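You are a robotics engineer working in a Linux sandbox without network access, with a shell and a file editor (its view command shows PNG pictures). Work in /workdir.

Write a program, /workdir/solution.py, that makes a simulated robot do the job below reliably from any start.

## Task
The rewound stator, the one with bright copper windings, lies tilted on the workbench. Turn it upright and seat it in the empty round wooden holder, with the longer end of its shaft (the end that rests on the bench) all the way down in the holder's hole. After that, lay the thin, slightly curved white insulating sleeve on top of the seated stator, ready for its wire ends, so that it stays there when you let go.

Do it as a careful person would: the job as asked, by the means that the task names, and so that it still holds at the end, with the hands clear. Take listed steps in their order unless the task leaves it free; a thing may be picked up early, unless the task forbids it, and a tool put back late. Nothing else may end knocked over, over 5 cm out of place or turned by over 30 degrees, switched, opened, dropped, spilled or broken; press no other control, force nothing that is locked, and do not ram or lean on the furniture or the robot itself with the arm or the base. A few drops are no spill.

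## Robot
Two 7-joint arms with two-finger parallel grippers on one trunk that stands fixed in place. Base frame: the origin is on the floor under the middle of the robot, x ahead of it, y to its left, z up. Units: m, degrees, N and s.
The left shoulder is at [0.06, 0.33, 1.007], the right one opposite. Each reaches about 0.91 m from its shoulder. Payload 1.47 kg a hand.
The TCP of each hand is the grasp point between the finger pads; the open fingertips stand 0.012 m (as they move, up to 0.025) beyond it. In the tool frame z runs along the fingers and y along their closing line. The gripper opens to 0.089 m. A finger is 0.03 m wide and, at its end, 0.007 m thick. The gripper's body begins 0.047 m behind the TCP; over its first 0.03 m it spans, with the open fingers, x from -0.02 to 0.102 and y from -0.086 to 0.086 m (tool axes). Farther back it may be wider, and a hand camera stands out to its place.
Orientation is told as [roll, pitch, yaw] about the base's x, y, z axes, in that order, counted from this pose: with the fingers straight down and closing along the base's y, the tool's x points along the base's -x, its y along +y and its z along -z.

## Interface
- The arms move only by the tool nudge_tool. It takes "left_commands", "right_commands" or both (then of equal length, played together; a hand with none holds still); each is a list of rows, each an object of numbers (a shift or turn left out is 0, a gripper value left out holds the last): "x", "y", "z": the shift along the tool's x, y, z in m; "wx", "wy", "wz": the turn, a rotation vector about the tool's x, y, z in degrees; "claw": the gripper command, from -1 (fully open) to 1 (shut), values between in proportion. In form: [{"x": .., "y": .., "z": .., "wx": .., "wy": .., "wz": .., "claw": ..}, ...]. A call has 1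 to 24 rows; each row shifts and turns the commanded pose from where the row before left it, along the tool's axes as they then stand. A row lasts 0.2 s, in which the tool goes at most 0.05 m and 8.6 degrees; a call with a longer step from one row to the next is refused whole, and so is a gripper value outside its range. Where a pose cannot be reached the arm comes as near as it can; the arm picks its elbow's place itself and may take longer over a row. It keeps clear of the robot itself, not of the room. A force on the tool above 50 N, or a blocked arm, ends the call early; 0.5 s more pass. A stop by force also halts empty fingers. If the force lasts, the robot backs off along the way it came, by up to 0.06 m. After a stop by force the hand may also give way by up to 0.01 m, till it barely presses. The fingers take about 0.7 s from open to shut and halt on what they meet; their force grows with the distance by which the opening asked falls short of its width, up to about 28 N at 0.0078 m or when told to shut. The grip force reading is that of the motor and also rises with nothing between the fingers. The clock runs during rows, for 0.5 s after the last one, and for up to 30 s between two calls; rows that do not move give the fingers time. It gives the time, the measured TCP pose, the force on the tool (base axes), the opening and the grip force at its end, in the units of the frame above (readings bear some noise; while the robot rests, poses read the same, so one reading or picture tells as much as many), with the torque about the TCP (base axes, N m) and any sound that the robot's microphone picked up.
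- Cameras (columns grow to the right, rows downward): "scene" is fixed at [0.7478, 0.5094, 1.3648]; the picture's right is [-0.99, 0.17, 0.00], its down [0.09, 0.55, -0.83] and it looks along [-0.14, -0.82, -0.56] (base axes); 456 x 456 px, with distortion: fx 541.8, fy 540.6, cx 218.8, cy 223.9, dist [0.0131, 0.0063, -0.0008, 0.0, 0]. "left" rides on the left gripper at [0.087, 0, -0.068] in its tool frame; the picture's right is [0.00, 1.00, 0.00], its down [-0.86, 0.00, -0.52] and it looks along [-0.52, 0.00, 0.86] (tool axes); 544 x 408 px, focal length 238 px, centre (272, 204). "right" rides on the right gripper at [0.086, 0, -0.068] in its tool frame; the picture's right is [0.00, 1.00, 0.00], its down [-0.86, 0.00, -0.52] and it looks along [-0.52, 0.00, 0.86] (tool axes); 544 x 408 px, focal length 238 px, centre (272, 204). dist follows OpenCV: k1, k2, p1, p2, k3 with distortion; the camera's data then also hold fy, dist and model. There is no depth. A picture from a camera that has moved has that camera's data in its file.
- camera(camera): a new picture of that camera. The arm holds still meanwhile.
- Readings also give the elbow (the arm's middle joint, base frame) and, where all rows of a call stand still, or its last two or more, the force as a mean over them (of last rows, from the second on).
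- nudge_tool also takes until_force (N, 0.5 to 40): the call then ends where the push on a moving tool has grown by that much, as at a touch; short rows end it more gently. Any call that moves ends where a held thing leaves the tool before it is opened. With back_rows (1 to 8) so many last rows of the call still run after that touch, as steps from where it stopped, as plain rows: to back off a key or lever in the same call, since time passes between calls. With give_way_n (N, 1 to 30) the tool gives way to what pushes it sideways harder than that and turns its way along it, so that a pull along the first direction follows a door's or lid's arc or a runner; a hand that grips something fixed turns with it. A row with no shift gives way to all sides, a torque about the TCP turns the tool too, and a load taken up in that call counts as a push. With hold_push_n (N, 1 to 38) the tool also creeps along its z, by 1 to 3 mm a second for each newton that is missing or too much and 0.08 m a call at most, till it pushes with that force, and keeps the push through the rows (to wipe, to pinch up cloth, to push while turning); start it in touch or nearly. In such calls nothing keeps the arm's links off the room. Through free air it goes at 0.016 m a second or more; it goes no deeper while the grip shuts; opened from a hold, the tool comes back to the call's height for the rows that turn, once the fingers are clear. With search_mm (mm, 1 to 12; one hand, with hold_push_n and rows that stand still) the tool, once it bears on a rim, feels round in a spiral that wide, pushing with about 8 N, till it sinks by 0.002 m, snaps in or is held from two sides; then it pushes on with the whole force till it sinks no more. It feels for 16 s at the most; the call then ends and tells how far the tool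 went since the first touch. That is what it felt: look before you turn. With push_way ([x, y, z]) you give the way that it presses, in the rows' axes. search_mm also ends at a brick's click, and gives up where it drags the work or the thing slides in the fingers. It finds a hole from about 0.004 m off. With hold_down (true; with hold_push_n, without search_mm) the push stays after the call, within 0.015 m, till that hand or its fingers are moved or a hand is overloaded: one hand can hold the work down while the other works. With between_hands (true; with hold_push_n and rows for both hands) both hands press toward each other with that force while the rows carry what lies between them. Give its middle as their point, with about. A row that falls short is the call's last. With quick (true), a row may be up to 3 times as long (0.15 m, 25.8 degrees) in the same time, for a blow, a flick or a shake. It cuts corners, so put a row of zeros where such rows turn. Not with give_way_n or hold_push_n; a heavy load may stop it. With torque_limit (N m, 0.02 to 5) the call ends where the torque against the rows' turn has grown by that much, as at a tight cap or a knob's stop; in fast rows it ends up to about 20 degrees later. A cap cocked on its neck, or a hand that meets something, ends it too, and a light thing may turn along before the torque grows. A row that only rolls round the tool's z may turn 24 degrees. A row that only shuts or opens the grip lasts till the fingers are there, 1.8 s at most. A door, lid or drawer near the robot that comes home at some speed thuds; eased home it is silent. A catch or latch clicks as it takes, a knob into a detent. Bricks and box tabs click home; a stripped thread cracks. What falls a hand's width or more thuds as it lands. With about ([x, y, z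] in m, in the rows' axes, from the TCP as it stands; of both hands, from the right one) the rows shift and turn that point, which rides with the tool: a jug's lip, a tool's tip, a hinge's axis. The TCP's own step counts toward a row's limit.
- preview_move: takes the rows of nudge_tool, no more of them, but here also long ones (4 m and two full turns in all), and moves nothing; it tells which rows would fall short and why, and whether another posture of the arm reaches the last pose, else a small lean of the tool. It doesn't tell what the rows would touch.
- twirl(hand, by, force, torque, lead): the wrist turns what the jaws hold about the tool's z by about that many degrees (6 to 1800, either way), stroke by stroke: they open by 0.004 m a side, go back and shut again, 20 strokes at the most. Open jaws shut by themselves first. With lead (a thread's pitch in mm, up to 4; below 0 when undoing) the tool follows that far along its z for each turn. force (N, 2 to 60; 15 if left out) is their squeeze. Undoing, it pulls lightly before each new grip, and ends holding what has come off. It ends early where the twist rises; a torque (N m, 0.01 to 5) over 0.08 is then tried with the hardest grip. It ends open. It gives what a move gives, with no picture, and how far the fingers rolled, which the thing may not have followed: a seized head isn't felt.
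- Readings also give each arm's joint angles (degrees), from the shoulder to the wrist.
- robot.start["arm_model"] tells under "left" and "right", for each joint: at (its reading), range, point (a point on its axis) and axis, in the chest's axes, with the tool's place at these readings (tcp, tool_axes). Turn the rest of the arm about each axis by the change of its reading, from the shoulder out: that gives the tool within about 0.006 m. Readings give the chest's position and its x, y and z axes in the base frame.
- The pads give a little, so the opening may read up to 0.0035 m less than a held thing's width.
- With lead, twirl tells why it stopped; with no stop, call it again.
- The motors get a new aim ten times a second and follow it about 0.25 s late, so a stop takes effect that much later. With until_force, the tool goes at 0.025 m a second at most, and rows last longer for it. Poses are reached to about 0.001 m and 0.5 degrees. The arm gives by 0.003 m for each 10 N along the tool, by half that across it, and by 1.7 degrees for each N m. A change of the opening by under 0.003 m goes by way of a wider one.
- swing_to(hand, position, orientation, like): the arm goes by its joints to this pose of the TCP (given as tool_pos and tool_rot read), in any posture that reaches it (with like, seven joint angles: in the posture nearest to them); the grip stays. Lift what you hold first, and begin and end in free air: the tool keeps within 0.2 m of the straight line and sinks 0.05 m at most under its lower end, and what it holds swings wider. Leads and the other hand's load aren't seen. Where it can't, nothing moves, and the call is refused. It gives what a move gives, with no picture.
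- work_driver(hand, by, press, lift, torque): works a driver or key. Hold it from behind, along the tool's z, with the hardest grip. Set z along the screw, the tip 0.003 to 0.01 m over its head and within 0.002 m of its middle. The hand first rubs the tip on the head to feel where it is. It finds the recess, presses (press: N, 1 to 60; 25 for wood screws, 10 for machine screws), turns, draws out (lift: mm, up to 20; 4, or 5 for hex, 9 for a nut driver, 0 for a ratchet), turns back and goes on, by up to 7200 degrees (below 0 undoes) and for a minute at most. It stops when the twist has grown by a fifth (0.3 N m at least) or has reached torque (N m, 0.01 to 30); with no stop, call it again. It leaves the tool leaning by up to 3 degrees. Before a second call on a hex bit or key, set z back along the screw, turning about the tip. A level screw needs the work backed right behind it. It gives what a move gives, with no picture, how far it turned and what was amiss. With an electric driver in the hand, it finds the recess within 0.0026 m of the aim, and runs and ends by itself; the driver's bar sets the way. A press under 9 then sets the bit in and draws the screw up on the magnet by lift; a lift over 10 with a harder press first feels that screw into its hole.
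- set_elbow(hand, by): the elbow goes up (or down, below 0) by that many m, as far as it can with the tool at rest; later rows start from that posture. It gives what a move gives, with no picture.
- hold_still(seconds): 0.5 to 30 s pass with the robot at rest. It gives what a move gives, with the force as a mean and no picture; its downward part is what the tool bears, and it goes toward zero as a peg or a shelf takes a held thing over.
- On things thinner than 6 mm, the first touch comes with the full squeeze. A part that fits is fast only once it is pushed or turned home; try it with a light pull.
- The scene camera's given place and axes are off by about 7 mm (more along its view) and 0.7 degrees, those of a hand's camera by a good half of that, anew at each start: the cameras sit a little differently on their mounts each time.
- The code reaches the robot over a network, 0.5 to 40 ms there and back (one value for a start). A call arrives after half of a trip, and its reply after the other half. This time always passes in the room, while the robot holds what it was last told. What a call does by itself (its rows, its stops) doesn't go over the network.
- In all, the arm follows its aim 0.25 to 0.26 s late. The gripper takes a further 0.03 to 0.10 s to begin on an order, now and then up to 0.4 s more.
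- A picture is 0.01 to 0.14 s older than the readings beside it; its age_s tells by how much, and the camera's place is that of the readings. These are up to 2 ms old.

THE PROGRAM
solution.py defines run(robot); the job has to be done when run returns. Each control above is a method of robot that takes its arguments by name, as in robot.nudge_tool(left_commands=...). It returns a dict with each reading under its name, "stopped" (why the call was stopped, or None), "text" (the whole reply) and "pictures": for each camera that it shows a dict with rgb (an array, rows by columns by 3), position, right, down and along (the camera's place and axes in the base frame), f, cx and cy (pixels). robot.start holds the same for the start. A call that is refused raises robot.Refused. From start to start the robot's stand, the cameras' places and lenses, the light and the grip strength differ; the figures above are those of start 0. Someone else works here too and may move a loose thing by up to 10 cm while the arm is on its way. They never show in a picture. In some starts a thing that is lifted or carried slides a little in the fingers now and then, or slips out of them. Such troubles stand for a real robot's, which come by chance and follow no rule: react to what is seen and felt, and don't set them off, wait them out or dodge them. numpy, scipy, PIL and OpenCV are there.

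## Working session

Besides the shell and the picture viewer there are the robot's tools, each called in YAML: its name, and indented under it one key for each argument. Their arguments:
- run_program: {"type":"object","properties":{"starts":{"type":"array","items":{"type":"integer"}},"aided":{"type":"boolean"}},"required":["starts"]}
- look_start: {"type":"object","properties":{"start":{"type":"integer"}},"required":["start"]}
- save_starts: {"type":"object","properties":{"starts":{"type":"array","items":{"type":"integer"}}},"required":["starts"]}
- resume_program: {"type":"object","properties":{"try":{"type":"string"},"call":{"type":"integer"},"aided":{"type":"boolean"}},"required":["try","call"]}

Start 0 reads:
time_s: 0.0
left_tool_pos: [0.4587, 0.0625, 0.9914]
left_tool_rot: [0.0, 0.0, 0.0]
left_contact_force: [-0.6, 0.4, 0.3]
left_torque: [-0.05, -0.02, 0.02]
left_grip_width: 0.0889
left_grip_force: 0.1
left_joint angles: [28.2, 1.1, 5.7, 111.6, -0.2, 67.3, -146.0]
left_elbow: [0.111, 0.2988, 1.2989]
right_tool_pos: [0.4291, -0.2694, 1.0929]
right_tool_rot: [0.0, 0.0, 0.0]
right_contact_force: [0.1, -0.6, 1.0]
right_torque: [0.05, -0.01, -0.01]
right_grip_width: 0.0886
right_grip_force: 0.1
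right_joint angles: [89.9, -45.5, -52.2, 113.6, -34.6, 96.9, -136.8]
right_elbow: [0.1, -0.5154, 1.2359]
chest position: [-0.0, 0.0001, 1.0071]
chest axes: [[1.0, -0.0002, 0.0], [0.0002, 1.0, 0.0], [0.0, 0.0, 1.0]]
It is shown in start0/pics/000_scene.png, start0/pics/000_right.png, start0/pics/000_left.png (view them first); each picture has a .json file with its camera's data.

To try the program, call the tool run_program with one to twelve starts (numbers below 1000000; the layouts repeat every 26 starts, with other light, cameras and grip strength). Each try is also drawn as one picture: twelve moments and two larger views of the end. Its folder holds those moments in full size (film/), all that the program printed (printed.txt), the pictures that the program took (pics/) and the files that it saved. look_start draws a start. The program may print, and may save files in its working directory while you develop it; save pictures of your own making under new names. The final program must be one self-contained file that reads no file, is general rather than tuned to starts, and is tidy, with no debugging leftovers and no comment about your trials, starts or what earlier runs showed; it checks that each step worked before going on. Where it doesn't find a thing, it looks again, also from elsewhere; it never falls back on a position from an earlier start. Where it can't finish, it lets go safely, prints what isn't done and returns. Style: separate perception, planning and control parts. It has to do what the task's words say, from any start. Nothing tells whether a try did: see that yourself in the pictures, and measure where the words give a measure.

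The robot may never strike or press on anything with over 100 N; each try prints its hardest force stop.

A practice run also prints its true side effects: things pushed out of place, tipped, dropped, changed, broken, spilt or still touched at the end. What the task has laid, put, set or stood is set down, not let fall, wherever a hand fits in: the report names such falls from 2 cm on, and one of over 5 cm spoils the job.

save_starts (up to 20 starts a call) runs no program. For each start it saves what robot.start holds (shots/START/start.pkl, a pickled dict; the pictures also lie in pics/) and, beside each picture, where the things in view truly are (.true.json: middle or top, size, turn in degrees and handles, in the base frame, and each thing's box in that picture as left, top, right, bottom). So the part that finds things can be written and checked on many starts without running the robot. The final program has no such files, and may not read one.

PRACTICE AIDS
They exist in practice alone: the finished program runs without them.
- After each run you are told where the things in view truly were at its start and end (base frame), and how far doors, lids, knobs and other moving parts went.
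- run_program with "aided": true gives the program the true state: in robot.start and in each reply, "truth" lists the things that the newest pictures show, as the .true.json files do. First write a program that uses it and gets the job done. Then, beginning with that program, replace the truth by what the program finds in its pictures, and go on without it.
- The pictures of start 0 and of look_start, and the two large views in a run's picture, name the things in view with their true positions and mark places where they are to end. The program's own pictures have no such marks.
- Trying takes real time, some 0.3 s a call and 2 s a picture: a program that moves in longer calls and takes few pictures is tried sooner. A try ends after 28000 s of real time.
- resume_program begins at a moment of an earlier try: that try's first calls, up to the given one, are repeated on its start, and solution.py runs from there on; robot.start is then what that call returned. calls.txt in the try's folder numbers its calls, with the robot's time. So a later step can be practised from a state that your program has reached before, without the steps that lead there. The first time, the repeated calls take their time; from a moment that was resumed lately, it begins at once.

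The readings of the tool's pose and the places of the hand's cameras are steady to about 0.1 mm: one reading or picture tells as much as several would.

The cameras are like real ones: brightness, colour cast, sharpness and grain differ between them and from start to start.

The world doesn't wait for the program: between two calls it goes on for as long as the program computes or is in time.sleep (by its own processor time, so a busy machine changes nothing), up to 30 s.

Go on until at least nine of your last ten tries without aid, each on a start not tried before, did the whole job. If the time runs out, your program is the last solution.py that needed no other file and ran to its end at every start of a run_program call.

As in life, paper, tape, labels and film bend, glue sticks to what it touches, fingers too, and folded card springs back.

```bash
cd /workdir; ls -laR . | head -50; cat start0/pics/*.json; nproc; free -g; python3 -c "import cv2, scipy, numpy; print(cv2.__version__, scipy.__version__, numpy.__version__)"; pip list 2>/dev/null
```

```text
.:
total 16
drwxr-xr-x  4 agent agent 4096 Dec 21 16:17 .
drwxr-xr-x 22 root  root  4096 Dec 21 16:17 ..
drwxr-xr-x  2 agent agent 4096 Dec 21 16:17 pics
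drwxr-xr-x  3 agent agent 4096 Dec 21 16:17 start0

./pics:
total 8
drwxr-xr-x 2 agent agent 4096 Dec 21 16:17 .
drwxr-xr-x 4 agent agent 4096 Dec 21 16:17 ..

./start0:
total 12
drwxr-xr-x 3 agent agent 4096 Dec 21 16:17 .
drwxr-xr-x 4 agent agent 4096 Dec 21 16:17 ..
drwxr-xr-x 2 agent agent 4096 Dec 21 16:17 pics

./start0/pics:
total 948
drwxr-xr-x 2 agent agent   4096 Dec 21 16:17 .
drwxr-xr-x 3 agent agent   4096 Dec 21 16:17 ..
-rw-r--r-- 1 agent agent    196 Jan  1  1970 000_left.json
-rw-r--r-- 1 agent agent 311303 Jan  1  1970 000_left.png
-rw-r--r-- 1 agent agent    195 Jan  1  1970 000_right.json
-rw-r--r-- 1 agent agent 319528 Jan  1  1970 000_right.png
-rw-r--r-- 1 agent agent    271 Jan  1  1970 000_scene.json
-rw-r--r-- 1 agent agent 307546 Jan  1  1970 000_scene.png
{"position": [0.3729, 0.0627, 1.0597], "right": [-0.0001, 1.0, 0.0005], "down": [0.8555, -0.0003, 0.5177], "along": [0.5177, 0.0005, -0.8555], "f": 238.4, "cx": 272.0, "cy": 204.0, "age_s": 0.099}{"position": [0.3422, -0.2685, 1.1616], "right": [0.0008, 1.0, 0.0006], "down": [0.8561, -0.001, 0.5169], "along": [0.5169, 0.0001, -0.8561], "f": 238.4, "cx": 272.0, "cy": 204.0, "age_s": 0.134}{"position": [0.7478, 0.5094, 1.3648], "right": [-0.9858, 0.1678, 0.0], "down": [0.094, 0.5524, -0.8283], "along": [-0.1389, -0.8165, -0.5603], "f": 541.8, "cx": 218.8, "cy": 223.9, "fy": 540.6, "dist": [0.0131, 0.0063, -0.0008, 0.0, 0], "model": "radial", "age_s": 0.12}2
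               total        used        free      shared  buff/cache   available
Mem:               3           0           3           0           0           3
Swap:              0           0           0
4.12.0 1.16.1 2.3.5
```

View /workdir/start0/pics/000_scene.png

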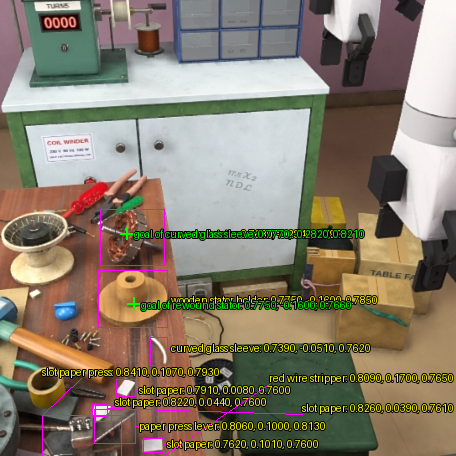

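View /workdir/start0/pics/000_right.png

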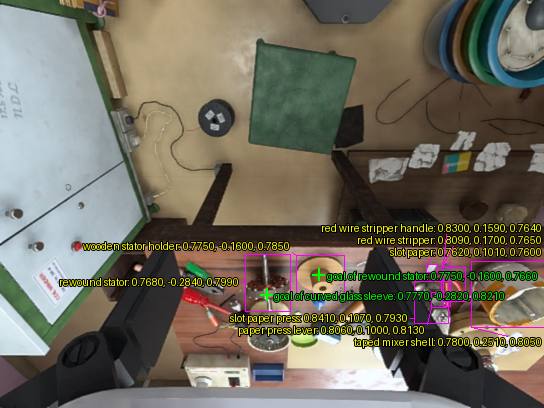

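View /workdir/start0/pics/000_left.png

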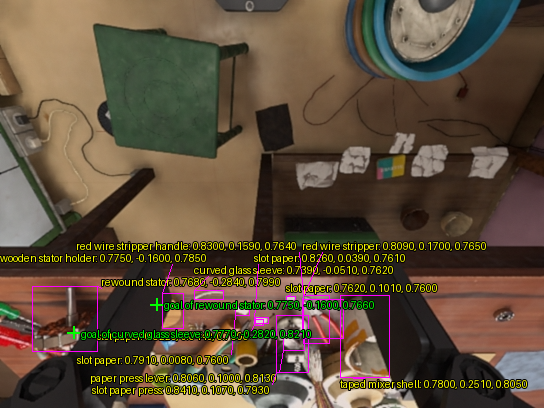

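save_starts:
  starts: [0,1,2,3,4,5,6,7,8,9,10,11,12,13,14,15,16,17,18,19]

```text
shots/0: start.pkl, pics/000_scene.true.json, pics/000_right.true.json, pics/000_left.true.json
shots/1: start.pkl, pics/000_scene.true.json, pics/000_right.true.json, pics/000_left.true.json
shots/2: start.pkl, pics/000_scene.true.json, pics/000_right.true.json, pics/000_left.true.json
shots/3: start.pkl, pics/000_scene.true.json, pics/000_right.true.json, pics/000_left.true.json
shots/4: start.pkl, pics/000_scene.true.json, pics/000_right.true.json, pics/000_left.true.json
shots/5: start.pkl, pics/000_scene.true.json, pics/000_right.true.json, pics/000_left.true.json
shots/6: start.pkl, pics/000_scene.true.json, pics/000_right.true.json, pics/000_left.true.json
shots/7: start.pkl, pics/000_scene.true.json, pics/000_right.true.json, pics/000_left.true.json
shots/8: start.pkl, pics/000_scene.true.json, pics/000_right.true.json, pics/000_left.true.json
shots/9: start.pkl, pics/000_scene.true.json, pics/000_right.true.json, pics/000_left.true.json
shots/10: start.pkl, pics/000_scene.true.json, pics/000_right.true.json, pics/000_left.true.json
shots/11: start.pkl, pics/000_scene.true.json, pics/000_right.true.json, pics/000_left.true.json
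shots/12: start.pkl, pics/000_scene.true.json, pics/000_right.true.json, pics/000_left.true.json
shots/13: start.pkl, pics/000_scene.true.json, pics/000_right.true.json, pics/000_left.true.json
shots/14: start.pkl, pics/000_scene.true.json, pics/000_right.true.json, pics/000_left.true.json
shots/15: start.pkl, pics/000_scene.true.json, pics/000_right.true.json, pics/000_left.true.json
shots/16: start.pkl, pics/000_scene.true.json, pics/000_right.true.json, pics/000_left.true.json
shots/17: start.pkl, pics/000_scene.true.json, pics/000_right.true.json, pics/000_left.true.json
shots/18: start.pkl, pics/000_scene.true.json, pics/000_right.true.json, pics/000_left.true.json
shots/19: start.pkl, pics/000_scene.true.json, pics/000_right.true.json, pics/000_left.true.json
```

```bash
cd /workdir; ls -R shots/0; cat shots/0/pics/000_scene.true.json; echo; python3 -c "
import pickle
s=pickle.load(open('shots/0/start.pkl','rb'))
for k,v in s.items():
    if k=='pictures':
        for c,p in v.items(): print(c,{a:(b if a!='rgb' else b.shape) for a,b in p.items()})
    else: print(k,':',v)
"
```

```text
shots/0:
pics
start.pkl

shots/0/pics:
000_left.json
000_left.png
000_left.true.json
000_right.json
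000_right.png
000_right.true.json
000_scene.json
000_scene.png
000_scene.true.json
{"time_s": 0.0, "things": [{"name": "rewound stator", "centre": [0.768, -0.284, 0.799], "size": [0.1, 0.1, 0.122], "yaw": 98.0, "tilt": 56, "foot_top_z": [0.723, 0.875], "box": [100, 209, 164, 265]}, {"name": "right stator holder hole", "top": [0.775, -0.16, 0.766], "size": [0.015, 0.015], "yaw": -90.0}, {"name": "curved glass sleeve", "centre": [0.739, -0.051, 0.762], "corners": [[0.751, -0.076, 0.763], [0.736, -0.023, 0.762], [0.736, -0.023, 0.762], [0.751, -0.076, 0.763]], "top_z": 0.763, "box": [150, 337, 167, 365]}, {"name": "slot paper", "centre": [0.762, 0.101, 0.76], "size": [0.024, 0.016, 0.0], "yaw": -2.0, "tilt": 0, "foot_top_z": [0.76, 0.76], "box": [143, 438, 163, 452]}, {"name": "paper press lever", "centre": [0.806, 0.1, 0.813], "handles": [[0.789, 0.091, 0.816]], "moves": "turns", "axis": [0.0, -1.0, 0.0], "pivot": [0.827, 0.107, 0.814], "now": -0.0, "shut_open": [0.0, 31.0], "box": [94, 409, 135, 443]}, {"name": "slot paper", "centre": [0.791, 0.008, 0.76], "size": [0.024, 0.016, 0.0], "yaw": -122.0, "tilt": 0, "foot_top_z": [0.76, 0.76], "box": [116, 379, 135, 396]}, {"name": "taped mixer shell", "centre": [0.78, 0.251, 0.805], "size": [0.128, 0.125, 0.09], "yaw": -90.0, "tilt": 0, "foot_top_z": [0.76, 0.85]}, {"name": "slot paper", "centre": [0.822, 0.044, 0.76], "size": [0.024, 0.016, 0.0], "yaw": -102.0, "tilt": 0, "foot_top_z": [0.76, 0.76], "box": [95, 405, 111, 421]}, {"name": "slot paper press", "centre": [0.841, 0.107, 0.793], "size": [0.066, 0.085, 0.066], "yaw": -90.0, "tilt": 0, "foot_top_z": [0.76, 0.826], "box": [42, 415, 121, 462]}, {"name": "slot paper", "centre": [0.826, 0.039, 0.761], "size": [0.017, 0.016, 0.0], "yaw": -102.0, "tilt": 0, "foot_top_z": [0.76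, 0.761], "box": [92, 404, 107, 416]}, {"name": "red wire stripper", "centre": [0.809, 0.17, 0.765], "size": [0.149, 0.02, 0.01], "yaw": -142.0, "tilt": 0, "foot_top_z": [0.76, 0.77], "box": [148, 457, 161, 461]}, {"name": "wooden stator holder", "centre": [0.775, -0.16, 0.785], "size": [0.11, 0.11, 0.05], "yaw": -90.0, "tilt": 0, "foot_top_z": [0.76, 0.81], "box": [98, 270, 167, 327]}, {"name": "red wire stripper handle", "centre": [0.83, 0.159, 0.764], "moves": "turns", "axis": [0.0, 0.0, 1.0], "pivot": [0.777, 0.144, 0.765], "now": 0.0, "shut_open": [10.0, -14.0]}]}
stopped : None
text : time_s: 0.0
left_tool_pos: [0.4587, 0.0625, 0.9914]
left_tool_rot: [0.0, 0.0, 0.0]
left_contact_force: [-0.6, 0.4, 0.3]
left_torque: [-0.05, -0.02, 0.02]
left_grip_width: 0.0889
left_grip_force: 0.1
left_joint angles: [28.2, 1.1, 5.7, 111.6, -0.2, 67.3, -146.0]
left_elbow: [0.111, 0.2988, 1.2989]
right_tool_pos: [0.4291, -0.2694, 1.0929]
right_tool_rot: [0.0, 0.0, 0.0]
right_contact_force: [0.1, -0.6, 1.0]
right_torque: [0.05, -0.01, -0.01]
right_grip_width: 0.0886
right_grip_force: 0.1
right_joint angles: [89.9, -45.5, -52.2, 113.6, -34.6, 96.9, -136.8]
right_elbow: [0.1, -0.5154, 1.2359]
chest position: [-0.0, 0.0001, 1.0071]
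chest axes: [[1.0, -0.0002, 0.0], [0.0002, 1.0, 0.0], [0.0, 0.0, 1.0]]
time_s : 0.0
left_tool_pos : [0.4587, 0.0625, 0.9914]
left_tool_rot : [0.0, 0.0, 0.0]
left_contact_force : [-0.6, 0.4, 0.3]
left_torque : [-0.05, -0.02, 0.02]
left_grip_width : 0.0889
left_grip_force : 0.1
left_joint angles : [28.2, 1.1, 5.7, 111.6, -0.2, 67.3, -146.0]
left_elbow : [0.111, 0.2988, 1.2989]
right_tool_pos : [0.4291, -0.2694, 1.0929]
right_tool_rot : [0.0, 0.0, 0.0]
right_contact_force : [0.1, -0.6, 1.0]
right_torque : [0.05, -0.01, -0.01]
right_grip_width : 0.0886
right_grip_force : 0.1
right_joint angles : [89.9, -45.5, -52.2, 113.6, -34.6, 96.9, -136.8]
right_elbow : [0.1, -0.5154, 1.2359]
chest position : [-0.0, 0.0001, 1.0071]
chest axes : [[1.0, -0.0002, 0.0], [0.0002, 1.0, 0.0], [0.0, 0.0, 1.0]]
scene {'position': array([0.7478, 0.5094, 1.3648]), 'right': array([-0.9858,  0.1678,  0.    ]), 'down': array([ 0.094 ,  0.5524, -0.8283]), 'along': array([-0.1389, -0.8165, -0.5603]), 'f': 541.8, 'cx': 218.8, 'cy': 223.9, 'fy': 540.6, 'dist': array([ 0.0131,  0.0063, -0.0008,  0.    ,  0.    ]), 'model': 'radial', 'age_s': 0.12, 'rgb': (456, 456, 3)}
right {'position': array([ 0.3422, -0.2685,  1.1616]), 'right': array([8.e-04, 1.e+00, 6.e-04]), 'down': array([ 0.8561, -0.001 ,  0.5169]), 'along': array([ 5.169e-01,  1.000e-04, -8.561e-01]), 'f': 238.4, 'cx': 272.0, 'cy': 204.0, 'age_s': 0.134, 'rgb': (408, 544, 3)}
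left {'position': array([0.3729, 0.0627, 1.0597]), 'right': array([-1.e-04,  1.e+00,  5.e-04]), 'down': array([ 8.555e-01, -3.000e-04,  5.177e-01]), 'along': array([ 5.177e-01,  5.000e-04, -8.555e-01]), 'f': 238.4, 'cx': 272.0, 'cy': 204.0, 'age_s': 0.099, 'rgb': (408, 544, 3)}
arm_model : {'left': {'at': [28.19, 1.12, 5.74, 111.59, -0.17, 67.29, -145.98], 'range': [[-175.0, 175.0], [-116.0, 118.0], [-175.0, 175.0], [-3.0, 181.0], [-175.0, 175.0], [-95.0, 178.0], [-175.0, 175.0]], 'point': [[0.06, 0.33, 0.0], [0.06, 0.33, 0.0], [0.0651, 0.3273, 0.2929], [0.1086, 0.298, 0.2919], [0.3955, 0.1048, 0.2312], [0.3955, 0.1048, 0.2312], [0.4586, 0.0624, 0.1342]], 'axis': [[0.0, 0.0, -1.0], [0.4724, 0.8814, 0.0], [-0.0173, 0.0092, -0.9998], [0.5583, 0.8297, -0.002], [-0.765, 0.5156, 0.386], [0.5592, 0.829, 0.0009], [-0.0006, -0.0006, 1.0]], 'slides': [False, False, False, False, False, False, False], 'tcp': [0.4586, 0.0625, -0.0156], 'tool_axes': [[-1.0, -0.0003, -0.0006], [-0.0003, 1.0, 0.0006], [0.0006, 0.0006, -1.0]]}, 'right': {'at': [89.94, -45.51, -52.16, 113.62, -34.56, 96.92, -136.81], 'range': [[-175.0, 175.0], [-116.0, 118.0], [-175.0, 175.0], [-3.0, 181.0], [-175.0, 175.0], [-95.0, 178.0], [-175.0, 175.0]], 'point': [[0.06, -0.33, 0.0], [0.06, -0.33, 0.0], [0.0598, -0.539, 0.2053], [0.1013, -0.5165, 0.2283], [0.3738, -0.3213, 0.3328], [0.3738, -0.3213, 0.3328], [0.4292, -0.2693, 0.2358]], 'axis': [[0.0, 0.0, 1.0], [-1.0, 0.001, 0.0], [-0.0007, -0.7134, 0.7008], [-0.6129, 0.5541, 0.5634], [0.7243, 0.6789, 0.1202], [-0.6839, 0.7296, 0.0002], [-0.0003, 0.0, -1.0]], 'slides': [False, False, False, False, False, False, False], 'tcp': [0.4292, -0.2693, 0.086], 'tool_axes': [[-1.0, 0.0006, 0.0003], [0.0006, 1.0, 0.0], [-0.0003, 0.0, -1.0]]}}
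```

save_starts:
  starts: [20,21,22,23,24,25,26,27,28,29,30,31,32,33,34,35,36,37,38,39]

```text
shots/20: start.pkl, pics/000_scene.true.json, pics/000_right.true.json, pics/000_left.true.json
shots/21: start.pkl, pics/000_scene.true.json, pics/000_right.true.json, pics/000_left.true.json
shots/22: start.pkl, pics/000_scene.true.json, pics/000_right.true.json, pics/000_left.true.json
shots/23: start.pkl, pics/000_scene.true.json, pics/000_right.true.json, pics/000_left.true.json
shots/24: start.pkl, pics/000_scene.true.json, pics/000_right.true.json, pics/000_left.true.json
shots/25: start.pkl, pics/000_scene.true.json, pics/000_right.true.json, pics/000_left.true.json
shots/26: start.pkl, pics/000_scene.true.json, pics/000_right.true.json, pics/000_left.true.json
shots/27: start.pkl, pics/000_scene.true.json, pics/000_right.true.json, pics/000_left.true.json
shots/28: start.pkl, pics/000_scene.true.json, pics/000_right.true.json, pics/000_left.true.json
shots/29: start.pkl, pics/000_scene.true.json, pics/000_right.true.json, pics/000_left.true.json
shots/30: start.pkl, pics/000_scene.true.json, pics/000_right.true.json, pics/000_left.true.json
shots/31: start.pkl, pics/000_scene.true.json, pics/000_right.true.json, pics/000_left.true.json
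shots/32: start.pkl, pics/000_scene.true.json, pics/000_right.true.json, pics/000_left.true.json
shots/33: start.pkl, pics/000_scene.true.json, pics/000_right.true.json, pics/000_left.true.json
shots/34: start.pkl, pics/000_scene.true.json, pics/000_right.true.json, pics/000_left.true.json
shots/35: start.pkl, pics/000_scene.true.json, pics/000_right.true.json, pics/000_left.true.json
shots/36: start.pkl, pics/000_scene.true.json, pics/000_right.true.json, pics/000_left.true.json
shots/37: start.pkl, pics/000_scene.true.json, pics/000_right.true.json, pics/000_left.true.json
shots/38: start.pkl, pics/000_scene.true.json, pics/000_right.true.json, pics/000_left.true.json
shots/39: start.pkl, pics/000_scene.true.json, pics/000_right.true.json, pics/000_left.true.json
```

```bash
cd /workdir; mkdir -p dev view; cat > dev/overview.py <<'E'
import pickle, json, numpy as np, cv2, glob
for s in range(40):
    st=pickle.load(open(f'shots/{s}/start.pkl','rb'))
    th={}
    for c in ['scene','right','left']:
        for t in json.load(open(f'shots/{s}/pics/000_{c}.true.json'))['things']:
            th.setdefault(t['name'],t)
    a=th.get('rewound stator',{}); h=th.get('wooden stator holder',{}); sl=th.get('curved glass sleeve',{})
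    print(s,'stator',a.get('centre'),a.get('size'),a.get('yaw'),a.get('tilt'),'| holder',h.get('centre'),h.get('size'),'| sleeve',sl.get('centre'),sl.get('corners',[0,0])[:2], '| cam',st['pictures']['scene']['position'], st['left_tool_pos'], st['right_tool_pos'], st['chest position'])
    if s<6: print(list(th))
ims=[pickle.load(open(f'shots/{s}/start.pkl','rb'))['pictures']['scene']['rgb'] for s in range(40)]
print(set(i.shape for i in ims))
for k in range(3):
    sub=[cv2.resize(i,(456,456)) for i in ims[k*12:k*12+12]]
    g=np.vstack([np.hstack(sub[r*4:r*4+4]) for r in range(3)])
    cv2.imwrite(f'view/scenes{k}.png',g[...,::-1])
E
python3 dev/overview.py
```

```text
0 stator [0.768, -0.284, 0.799] [0.1, 0.1, 0.122] 98.0 56 | holder [0.775, -0.16, 0.785] [0.11, 0.11, 0.05] | sleeve [0.739, -0.051, 0.762] [[0.751, -0.076, 0.763], [0.736, -0.023, 0.762]] | cam [0.7478 0.5094 1.3648] [0.4587, 0.0625, 0.9914] [0.4291, -0.2694, 1.0929] [-0.0, 0.0001, 1.0071]
['rewound stator', 'right stator holder hole', 'curved glass sleeve', 'slot paper', 'paper press lever', 'taped mixer shell', 'slot paper press', 'red wire stripper', 'wooden stator holder', 'red wire stripper handle']
1 stator [0.768, -0.234, 0.799] [0.1, 0.1, 0.122] 98.0 56 | holder None None | sleeve [0.739, -0.001, 0.762] [[0.751, -0.026, 0.763], [0.736, 0.027, 0.762]] | cam [1.1037 0.3849 1.3299] [0.4571, 0.0728, 1.047] [0.4013, -0.2304, 1.1072] [0.0, -0.0, 1.0069]
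['rewound stator', 'right stator holder hole', 'curved glass sleeve', 'slot paper', 'paper press lever']
2 stator [0.718, -0.234, 0.799] [0.1, 0.1, 0.122] 98.0 56 | holder [0.725, -0.11, 0.785] [0.11, 0.11, 0.05] | sleeve [0.689, -0.001, 0.762] [[0.701, -0.026, 0.763], [0.686, 0.027, 0.762]] | cam [0.88   0.4662 1.3828] [0.4569, 0.0733, 1.0462] [0.4256, -0.3227, 1.0261] [-0.0001, 0.0, 1.0071]
['rewound stator', 'right stator holder hole', 'curved glass sleeve', 'paper press lever', 'slot paper', 'green screwdriver', 'combination pliers', 'wooden stator holder', 'slot paper press', 'taped mixer shell', 'combination pliers handle', 'steel screw', 'small rubber foot']
3 stator [0.768, -0.284, 0.799] [0.1, 0.1, 0.122] 98.0 56 | holder None None | sleeve [0.739, -0.051, 0.762] [[0.751, -0.076, 0.763], [0.736, -0.023, 0.762]] | cam [ 0.8986 -0.4966  1.5853] [0.3785, 0.0998, 1.1153] [0.3583, -0.2924, 1.1164] [-0.0, 0.0, 1.007]
['rewound stator', 'right stator holder hole', 'curved glass sleeve']
4 stator [0.768, -0.234, 0.799] [0.1, 0.1, 0.122] 98.0 56 | holder None None | sleeve [0.739, 0.0, 0.762] [[0.751, -0.026, 0.763], [0.736, 0.027, 0.762]] | cam [1.4571 0.3542 1.5538] [0.381, 0.0908, 1.0684] [0.3506, -0.1741, 1.1073] [0.0001, -0.0002, 1.007]
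['rewound stator', 'right stator holder hole', 'curved glass sleeve']
5 stator [0.718, -0.234, 0.799] [0.1, 0.1, 0.122] 98.0 56 | holder None None | sleeve [0.689, -0.001, 0.762] [[0.701, -0.026, 0.763], [0.686, 0.027, 0.762]] | cam [0.6554 0.5798 1.3461] [0.3764, 0.1076, 1.1155] [0.3985, -0.2349, 1.0688] [0.0001, -0.0, 1.0067]
['rewound stator', 'right stator holder hole', 'curved glass sleeve']
6 stator [0.768, -0.284, 0.799] [0.1, 0.1, 0.122] 98.0 56 | holder None None | sleeve [0.739, -0.051, 0.762] [[0.751, -0.076, 0.763], [0.736, -0.023, 0.762]] | cam [0.7393 0.4079 1.5093] [0.3813, 0.0889, 1.0586] [0.3738, -0.2729, 1.1019] [-0.0001, -0.0, 1.0072]
7 stator [0.768, -0.234, 0.799] [0.1, 0.1, 0.122] 98.0 56 | holder None None | sleeve [0.739, -0.001, 0.762] [[0.751, -0.026, 0.763], [0.736, 0.027, 0.762]] | cam [0.6818 0.5205 1.4596] [0.4512, 0.1024, 1.0338] [0.3747, -0.2715, 1.1028] [0.0001, 0.0002, 1.007]
8 stator [0.718, -0.234, 0.799] [0.1, 0.1, 0.122] 98.0 56 | holder [0.725, -0.11, 0.785] [0.11, 0.11, 0.05] | sleeve [0.689, -0.001, 0.762] [[0.701, -0.026, 0.763], [0.686, 0.027, 0.762]] | cam [0.8182 0.4164 1.4688] [0.4891, 0.0874, 1.0461] [0.4066, -0.221, 1.098] [-0.0, 0.0, 1.0069]
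9 stator [0.768, -0.284, 0.799] [0.1, 0.1, 0.122] 98.0 56 | holder None None | sleeve [0.739, -0.051, 0.762] [[0.751, -0.076, 0.763], [0.736, -0.023, 0.762]] | cam [0.8127 0.3415 1.5498] [0.3808, 0.0917, 1.0763] [0.4067, -0.2778, 1.0383] [-0.0002, 0.0001, 1.007]
10 stator [0.768, -0.234, 0.799] [0.1, 0.1, 0.122] 98.0 56 | holder [0.775, -0.11, 0.785] [0.11, 0.11, 0.05] | sleeve [0.739, -0.001, 0.762] [[0.751, -0.026, 0.763], [0.736, 0.027, 0.762]] | cam [ 1.0679 -0.8649  1.4678] [0.4906, 0.0959, 1.0421] [0.3102, -0.6426, 1.0929] [0.0001, -0.0002, 1.0071]
11 stator [0.718, -0.234, 0.799] [0.1, 0.1, 0.122] 98.0 56 | holder [0.725, -0.11, 0.785] [0.11, 0.11, 0.05] | sleeve [0.689, -0.001, 0.762] [[0.701, -0.026, 0.763], [0.686, 0.027, 0.762]] | cam [ 0.7242 -0.5405  1.5148] [0.4401, 0.1427, 1.0481] [0.4158, -0.2852, 1.0389] [-0.0, -0.0, 1.0072]
12 stator [0.768, -0.284, 0.799] [0.1, 0.1, 0.122] 98.0 56 | holder None None | sleeve [0.739, -0.05, 0.762] [[0.751, -0.076, 0.763], [0.736, -0.023, 0.762]] | cam [1.1906 0.6137 1.5925] [0.4545, 0.0879, 1.0261] [0.4716, -0.3791, 1.0806] [0.0001, 0.0001, 1.0069]
13 stator [0.768, -0.234, 0.799] [0.1, 0.1, 0.122] 98.0 56 | holder None None | sleeve [0.739, 0.0, 0.762] [[0.751, -0.026, 0.763], [0.736, 0.027, 0.762]] | cam [0.563  0.5219 1.4998] [0.3848, 0.0727, 1.0879] [0.3104, -0.6427, 1.1155] [0.0002, 0.0, 1.007]
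14 stator [0.718, -0.234, 0.799] [0.1, 0.1, 0.122] 98.0 56 | holder None None | sleeve [0.689, -0.001, 0.762] [[0.701, -0.026, 0.763], [0.686, 0.027, 0.762]] | cam [ 0.8149 -0.5763  1.4768] [0.4429, 0.1348, 1.0592] [0.3387, -0.1967, 1.1211] [-0.0001, -0.0, 1.0068]
15 stator [0.768, -0.284, 0.799] [0.1, 0.1, 0.122] 98.0 56 | holder None None | sleeve [0.739, -0.051, 0.762] [[0.751, -0.076, 0.763], [0.736, -0.023, 0.762]] | cam [0.7555 0.4971 1.4195] [0.3798, 0.0955, 1.0823] [0.4324, -0.24, 1.1077] [-0.0001, -0.0001, 1.0069]
16 stator [0.768, -0.234, 0.799] [0.1, 0.1, 0.122] 98.0 56 | holder None None | sleeve [0.739, -0.001, 0.762] [[0.751, -0.026, 0.763], [0.736, 0.027, 0.762]] | cam [0.8061 0.5489 1.3631] [0.3759, 0.1097, 1.0638] [0.398, -0.2356, 1.104] [0.0001, 0.0001, 1.007]
17 stator [0.718, -0.234, 0.799] [0.1, 0.1, 0.122] 98.0 56 | holder None None | sleeve [0.689, -0.001, 0.762] [[0.701, -0.026, 0.763], [0.686, 0.027, 0.762]] | cam [ 1.3256 -0.9413  1.7169] [0.4387, 0.1471, 1.0665] [0.3072, -0.6452, 1.1213] [0.0003, 0.0, 1.007]
18 stator [0.768, -0.284, 0.799] [0.1, 0.1, 0.122] 98.0 56 | holder None None | sleeve [0.739, -0.051, 0.762] [[0.751, -0.076, 0.763], [0.736, -0.023, 0.762]] | cam [0.8034 0.3333 1.5403] [0.4551, 0.0837, 1.0413] [0.4209, -0.3115, 1.059] [-0.0, -0.0, 1.007]
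19 stator [0.768, -0.234, 0.799] [0.1, 0.1, 0.122] 98.0 56 | holder None None | sleeve [0.739, -0.001, 0.762] [[0.751, -0.026, 0.763], [0.736, 0.027, 0.762]] | cam [ 1.0949 -0.2345  1.5315] [0.3863, 0.0644, 1.0925] [0.4303, -0.2347, 1.0937] [0.0, -0.0002, 1.0068]
20 stator [0.718, -0.234, 0.799] [0.1, 0.1, 0.122] 98.0 56 | holder [0.725, -0.11, 0.785] [0.11, 0.11, 0.05] | sleeve [0.689, -0.001, 0.762] [[0.701, -0.026, 0.763], [0.686, 0.027, 0.762]] | cam [1.3344 0.5228 1.5194] [0.5074, 0.106, 1.0166] [0.3883, -0.2517, 1.107] [0.0002, 0.0001, 1.007]
21 stator [0.718, -0.234, 0.799] [0.1, 0.1, 0.122] 98.0 56 | holder None None | sleeve [0.689, -0.001, 0.762] [[0.701, -0.026, 0.763], [0.686, 0.027, 0.762]] | cam [ 1.0317 -0.3294  1.5206] [0.4357, 0.156, 1.0616] [0.4152, -0.2963, 1.0536] [0.0002, -0.0001, 1.0069]
22 stator [0.718, -0.234, 0.799] [0.1, 0.1, 0.122] 98.0 56 | holder None None | sleeve [0.689, -0.001, 0.762] [[0.701, -0.026, 0.763], [0.686, 0.027, 0.762]] | cam [ 0.8689 -0.642   1.3636] [0.3789, 0.0983, 1.1059] [0.4316, -0.2559, 1.097] [0.0001, -0.0001, 1.007]
23 stator [0.718, -0.234, 0.799] [0.1, 0.1, 0.122] 98.0 56 | holder [0.725, -0.11, 0.785] [0.11, 0.11, 0.05] | sleeve [0.689, -0.001, 0.762] [[0.701, -0.026, 0.763], [0.686, 0.027, 0.762]] | cam [0.7993 0.4313 1.4637] [0.4391, 0.1464, 1.0283] [0.4008, -0.231, 1.0382] [-0.0001, 0.0001, 1.007]
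24 stator [0.718, -0.234, 0.799] [0.1, 0.1, 0.122] 98.0 56 | holder [0.725, -0.11, 0.785] [0.11, 0.11, 0.05] | sleeve [0.689, -0.001, 0.762] [[0.701, -0.026, 0.763], [0.686, 0.027, 0.762]] | cam [1.1584 0.1192 1.4082] [0.4841, 0.0995, 1.031] [0.3813, -0.2623, 1.0629] [-0.0001, 0.0001, 1.0071]
25 stator [0.718, -0.234, 0.799] [0.1, 0.1, 0.122] 98.0 56 | holder None None | sleeve [0.689, -0.001, 0.762] [[0.701, -0.026, 0.763], [0.686, 0.027, 0.762]] | cam [ 1.1527 -0.1017  1.4697] [0.3794, 0.097, 1.1001] [0.3719, -0.2754, 1.0911] [0.0001, -0.0001, 1.007]
26 stator [0.768, -0.284, 0.799] [0.1, 0.1, 0.122] 98.0 56 | holder None None | sleeve [0.739, -0.05, 0.762] [[0.751, -0.076, 0.763], [0.736, -0.023, 0.762]] | cam [ 1.1296 -0.2264  1.5343] [0.3843, 0.0757, 1.0973] [0.4325, -0.3598, 1.0189] [-0.0001, -0.0, 1.007]
27 stator [0.768, -0.234, 0.799] [0.1, 0.1, 0.122] 98.0 56 | holder None None | sleeve [0.739, -0.001, 0.762] [[0.751, -0.026, 0.763], [0.736, 0.027, 0.762]] | cam [ 1.2383 -0.2763  1.8581] [0.381, 0.0908, 1.0936] [0.4459, -0.3107, 1.0315] [0.0001, -0.0001, 1.007]
28 stator [0.718, -0.234, 0.799] [0.1, 0.1, 0.122] 98.0 56 | holder None None | sleeve [0.689, -0.001, 0.762] [[0.701, -0.026, 0.763], [0.686, 0.027, 0.762]] | cam [1.2554 1.0189 1.7706] [0.3717, 0.1237, 1.0998] [0.3803, -0.2638, 1.1212] [0.0001, 0.0001, 1.0068]
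29 stator [0.768, -0.284, 0.799] [0.1, 0.1, 0.122] 98.0 56 | holder None None | sleeve [0.739, -0.051, 0.762] [[0.751, -0.076, 0.763], [0.736, -0.023, 0.762]] | cam [1.0484 0.4277 1.3254] [0.447, 0.1199, 1.0363] [0.4196, -0.2998, 1.1213] [-0.0001, -0.0, 1.007]
30 stator [0.768, -0.234, 0.799] [0.1, 0.1, 0.122] 98.0 56 | holder None None | sleeve [0.739, 0.0, 0.762] [[0.751, -0.026, 0.763], [0.736, 0.027, 0.762]] | cam [1.6061 0.2644 1.5597] [0.4407, 0.1407, 1.0383] [0.3104, -0.6426, 1.1168] [0.0002, 0.0002, 1.0071]
31 stator [0.718, -0.234, 0.799] [0.1, 0.1, 0.122] 98.0 56 | holder None None | sleeve [0.689, -0.001, 0.762] [[0.701, -0.026, 0.763], [0.686, 0.027, 0.762]] | cam [ 1.1704 -0.5377  1.5773] [0.4373, 0.1521, 1.0335] [0.3073, -0.6449, 1.0734] [-0.0001, -0.0, 1.0071]
32 stator [0.768, -0.284, 0.799] [0.1, 0.1, 0.122] 98.0 56 | holder None None | sleeve [0.739, -0.051, 0.762] [[0.751, -0.076, 0.763], [0.736, -0.023, 0.762]] | cam [1.035  0.4248 1.3449] [0.4431, 0.133, 1.0511] [0.3973, -0.2375, 1.0887] [0.0002, -0.0001, 1.007]
33 stator [0.768, -0.234, 0.799] [0.1, 0.1, 0.122] 98.0 56 | holder None None | sleeve [0.739, -0.001, 0.762] [[0.751, -0.026, 0.763], [0.736, 0.027, 0.762]] | cam [1.3014 0.562  1.5676] [0.3782, 0.1014, 1.0816] [0.3846, -0.2573, 1.0606] [0.0001, 0.0, 1.007]
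34 stator [0.718, -0.234, 0.799] [0.1, 0.1, 0.122] 98.0 56 | holder None None | sleeve [0.689, -0.001, 0.762] [[0.701, -0.026, 0.763], [0.686, 0.027, 0.762]] | cam [0.9195 0.4539 1.4139] [0.3798, 0.0959, 1.0919] [0.3072, -0.6452, 1.0442] [-0.0, -0.0001, 1.0069]
35 stator [0.768, -0.284, 0.799] [0.1, 0.1, 0.122] 98.0 56 | holder [0.775, -0.16, 0.785] [0.11, 0.11, 0.05] | sleeve [0.739, -0.051, 0.762] [[0.751, -0.076, 0.763], [0.736, -0.023, 0.762]] | cam [0.7775 0.4052 1.4902] [0.4587, 0.0614, 0.9912] [0.4198, -0.3329, 1.0571] [0.0002, 0.0001, 1.0071]
36 stator [0.768, -0.234, 0.799] [0.1, 0.1, 0.122] 98.0 56 | holder None None | sleeve [0.739, -0.001, 0.762] [[0.751, -0.026, 0.763], [0.736, 0.027, 0.762]] | cam [ 1.1514 -0.0655  1.6714] [0.3791, 0.0988, 1.0663] [0.3102, -0.6428, 1.086] [0.0001, 0.0001, 1.0071]
37 stator [0.718, -0.234, 0.799] [0.1, 0.1, 0.122] 98.0 56 | holder None None | sleeve [0.689, -0.001, 0.762] [[0.701, -0.026, 0.763], [0.686, 0.027, 0.762]] | cam [0.6771 0.4256 1.5074] [0.3816, 0.0877, 1.0828] [0.4286, -0.2835, 1.0903] [-0.0, 0.0, 1.0069]
38 stator [0.768, -0.284, 0.799] [0.1, 0.1, 0.122] 98.0 56 | holder None None | sleeve [0.739, -0.051, 0.762] [[0.751, -0.076, 0.763], [0.736, -0.023, 0.762]] | cam [ 0.9953 -0.6268  1.4237] [0.3798, 0.0959, 1.0977] [0.3949, -0.2411, 1.0947] [-0.0003, 0.0, 1.0069]
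39 stator [0.768, -0.234, 0.799] [0.1, 0.1, 0.122] 98.0 56 | holder [0.775, -0.11, 0.785] [0.11, 0.11, 0.05] | sleeve [0.739, 0.0, 0.762] [[0.751, -0.026, 0.763], [0.736, 0.027, 0.762]] | cam [1.0005 0.4355 1.3809] [0.3834, 0.0802, 1.1155] [0.4763, -0.2415, 1.0134] [-0.0, 0.0001, 1.0071]
{(456, 456, 3)}
```

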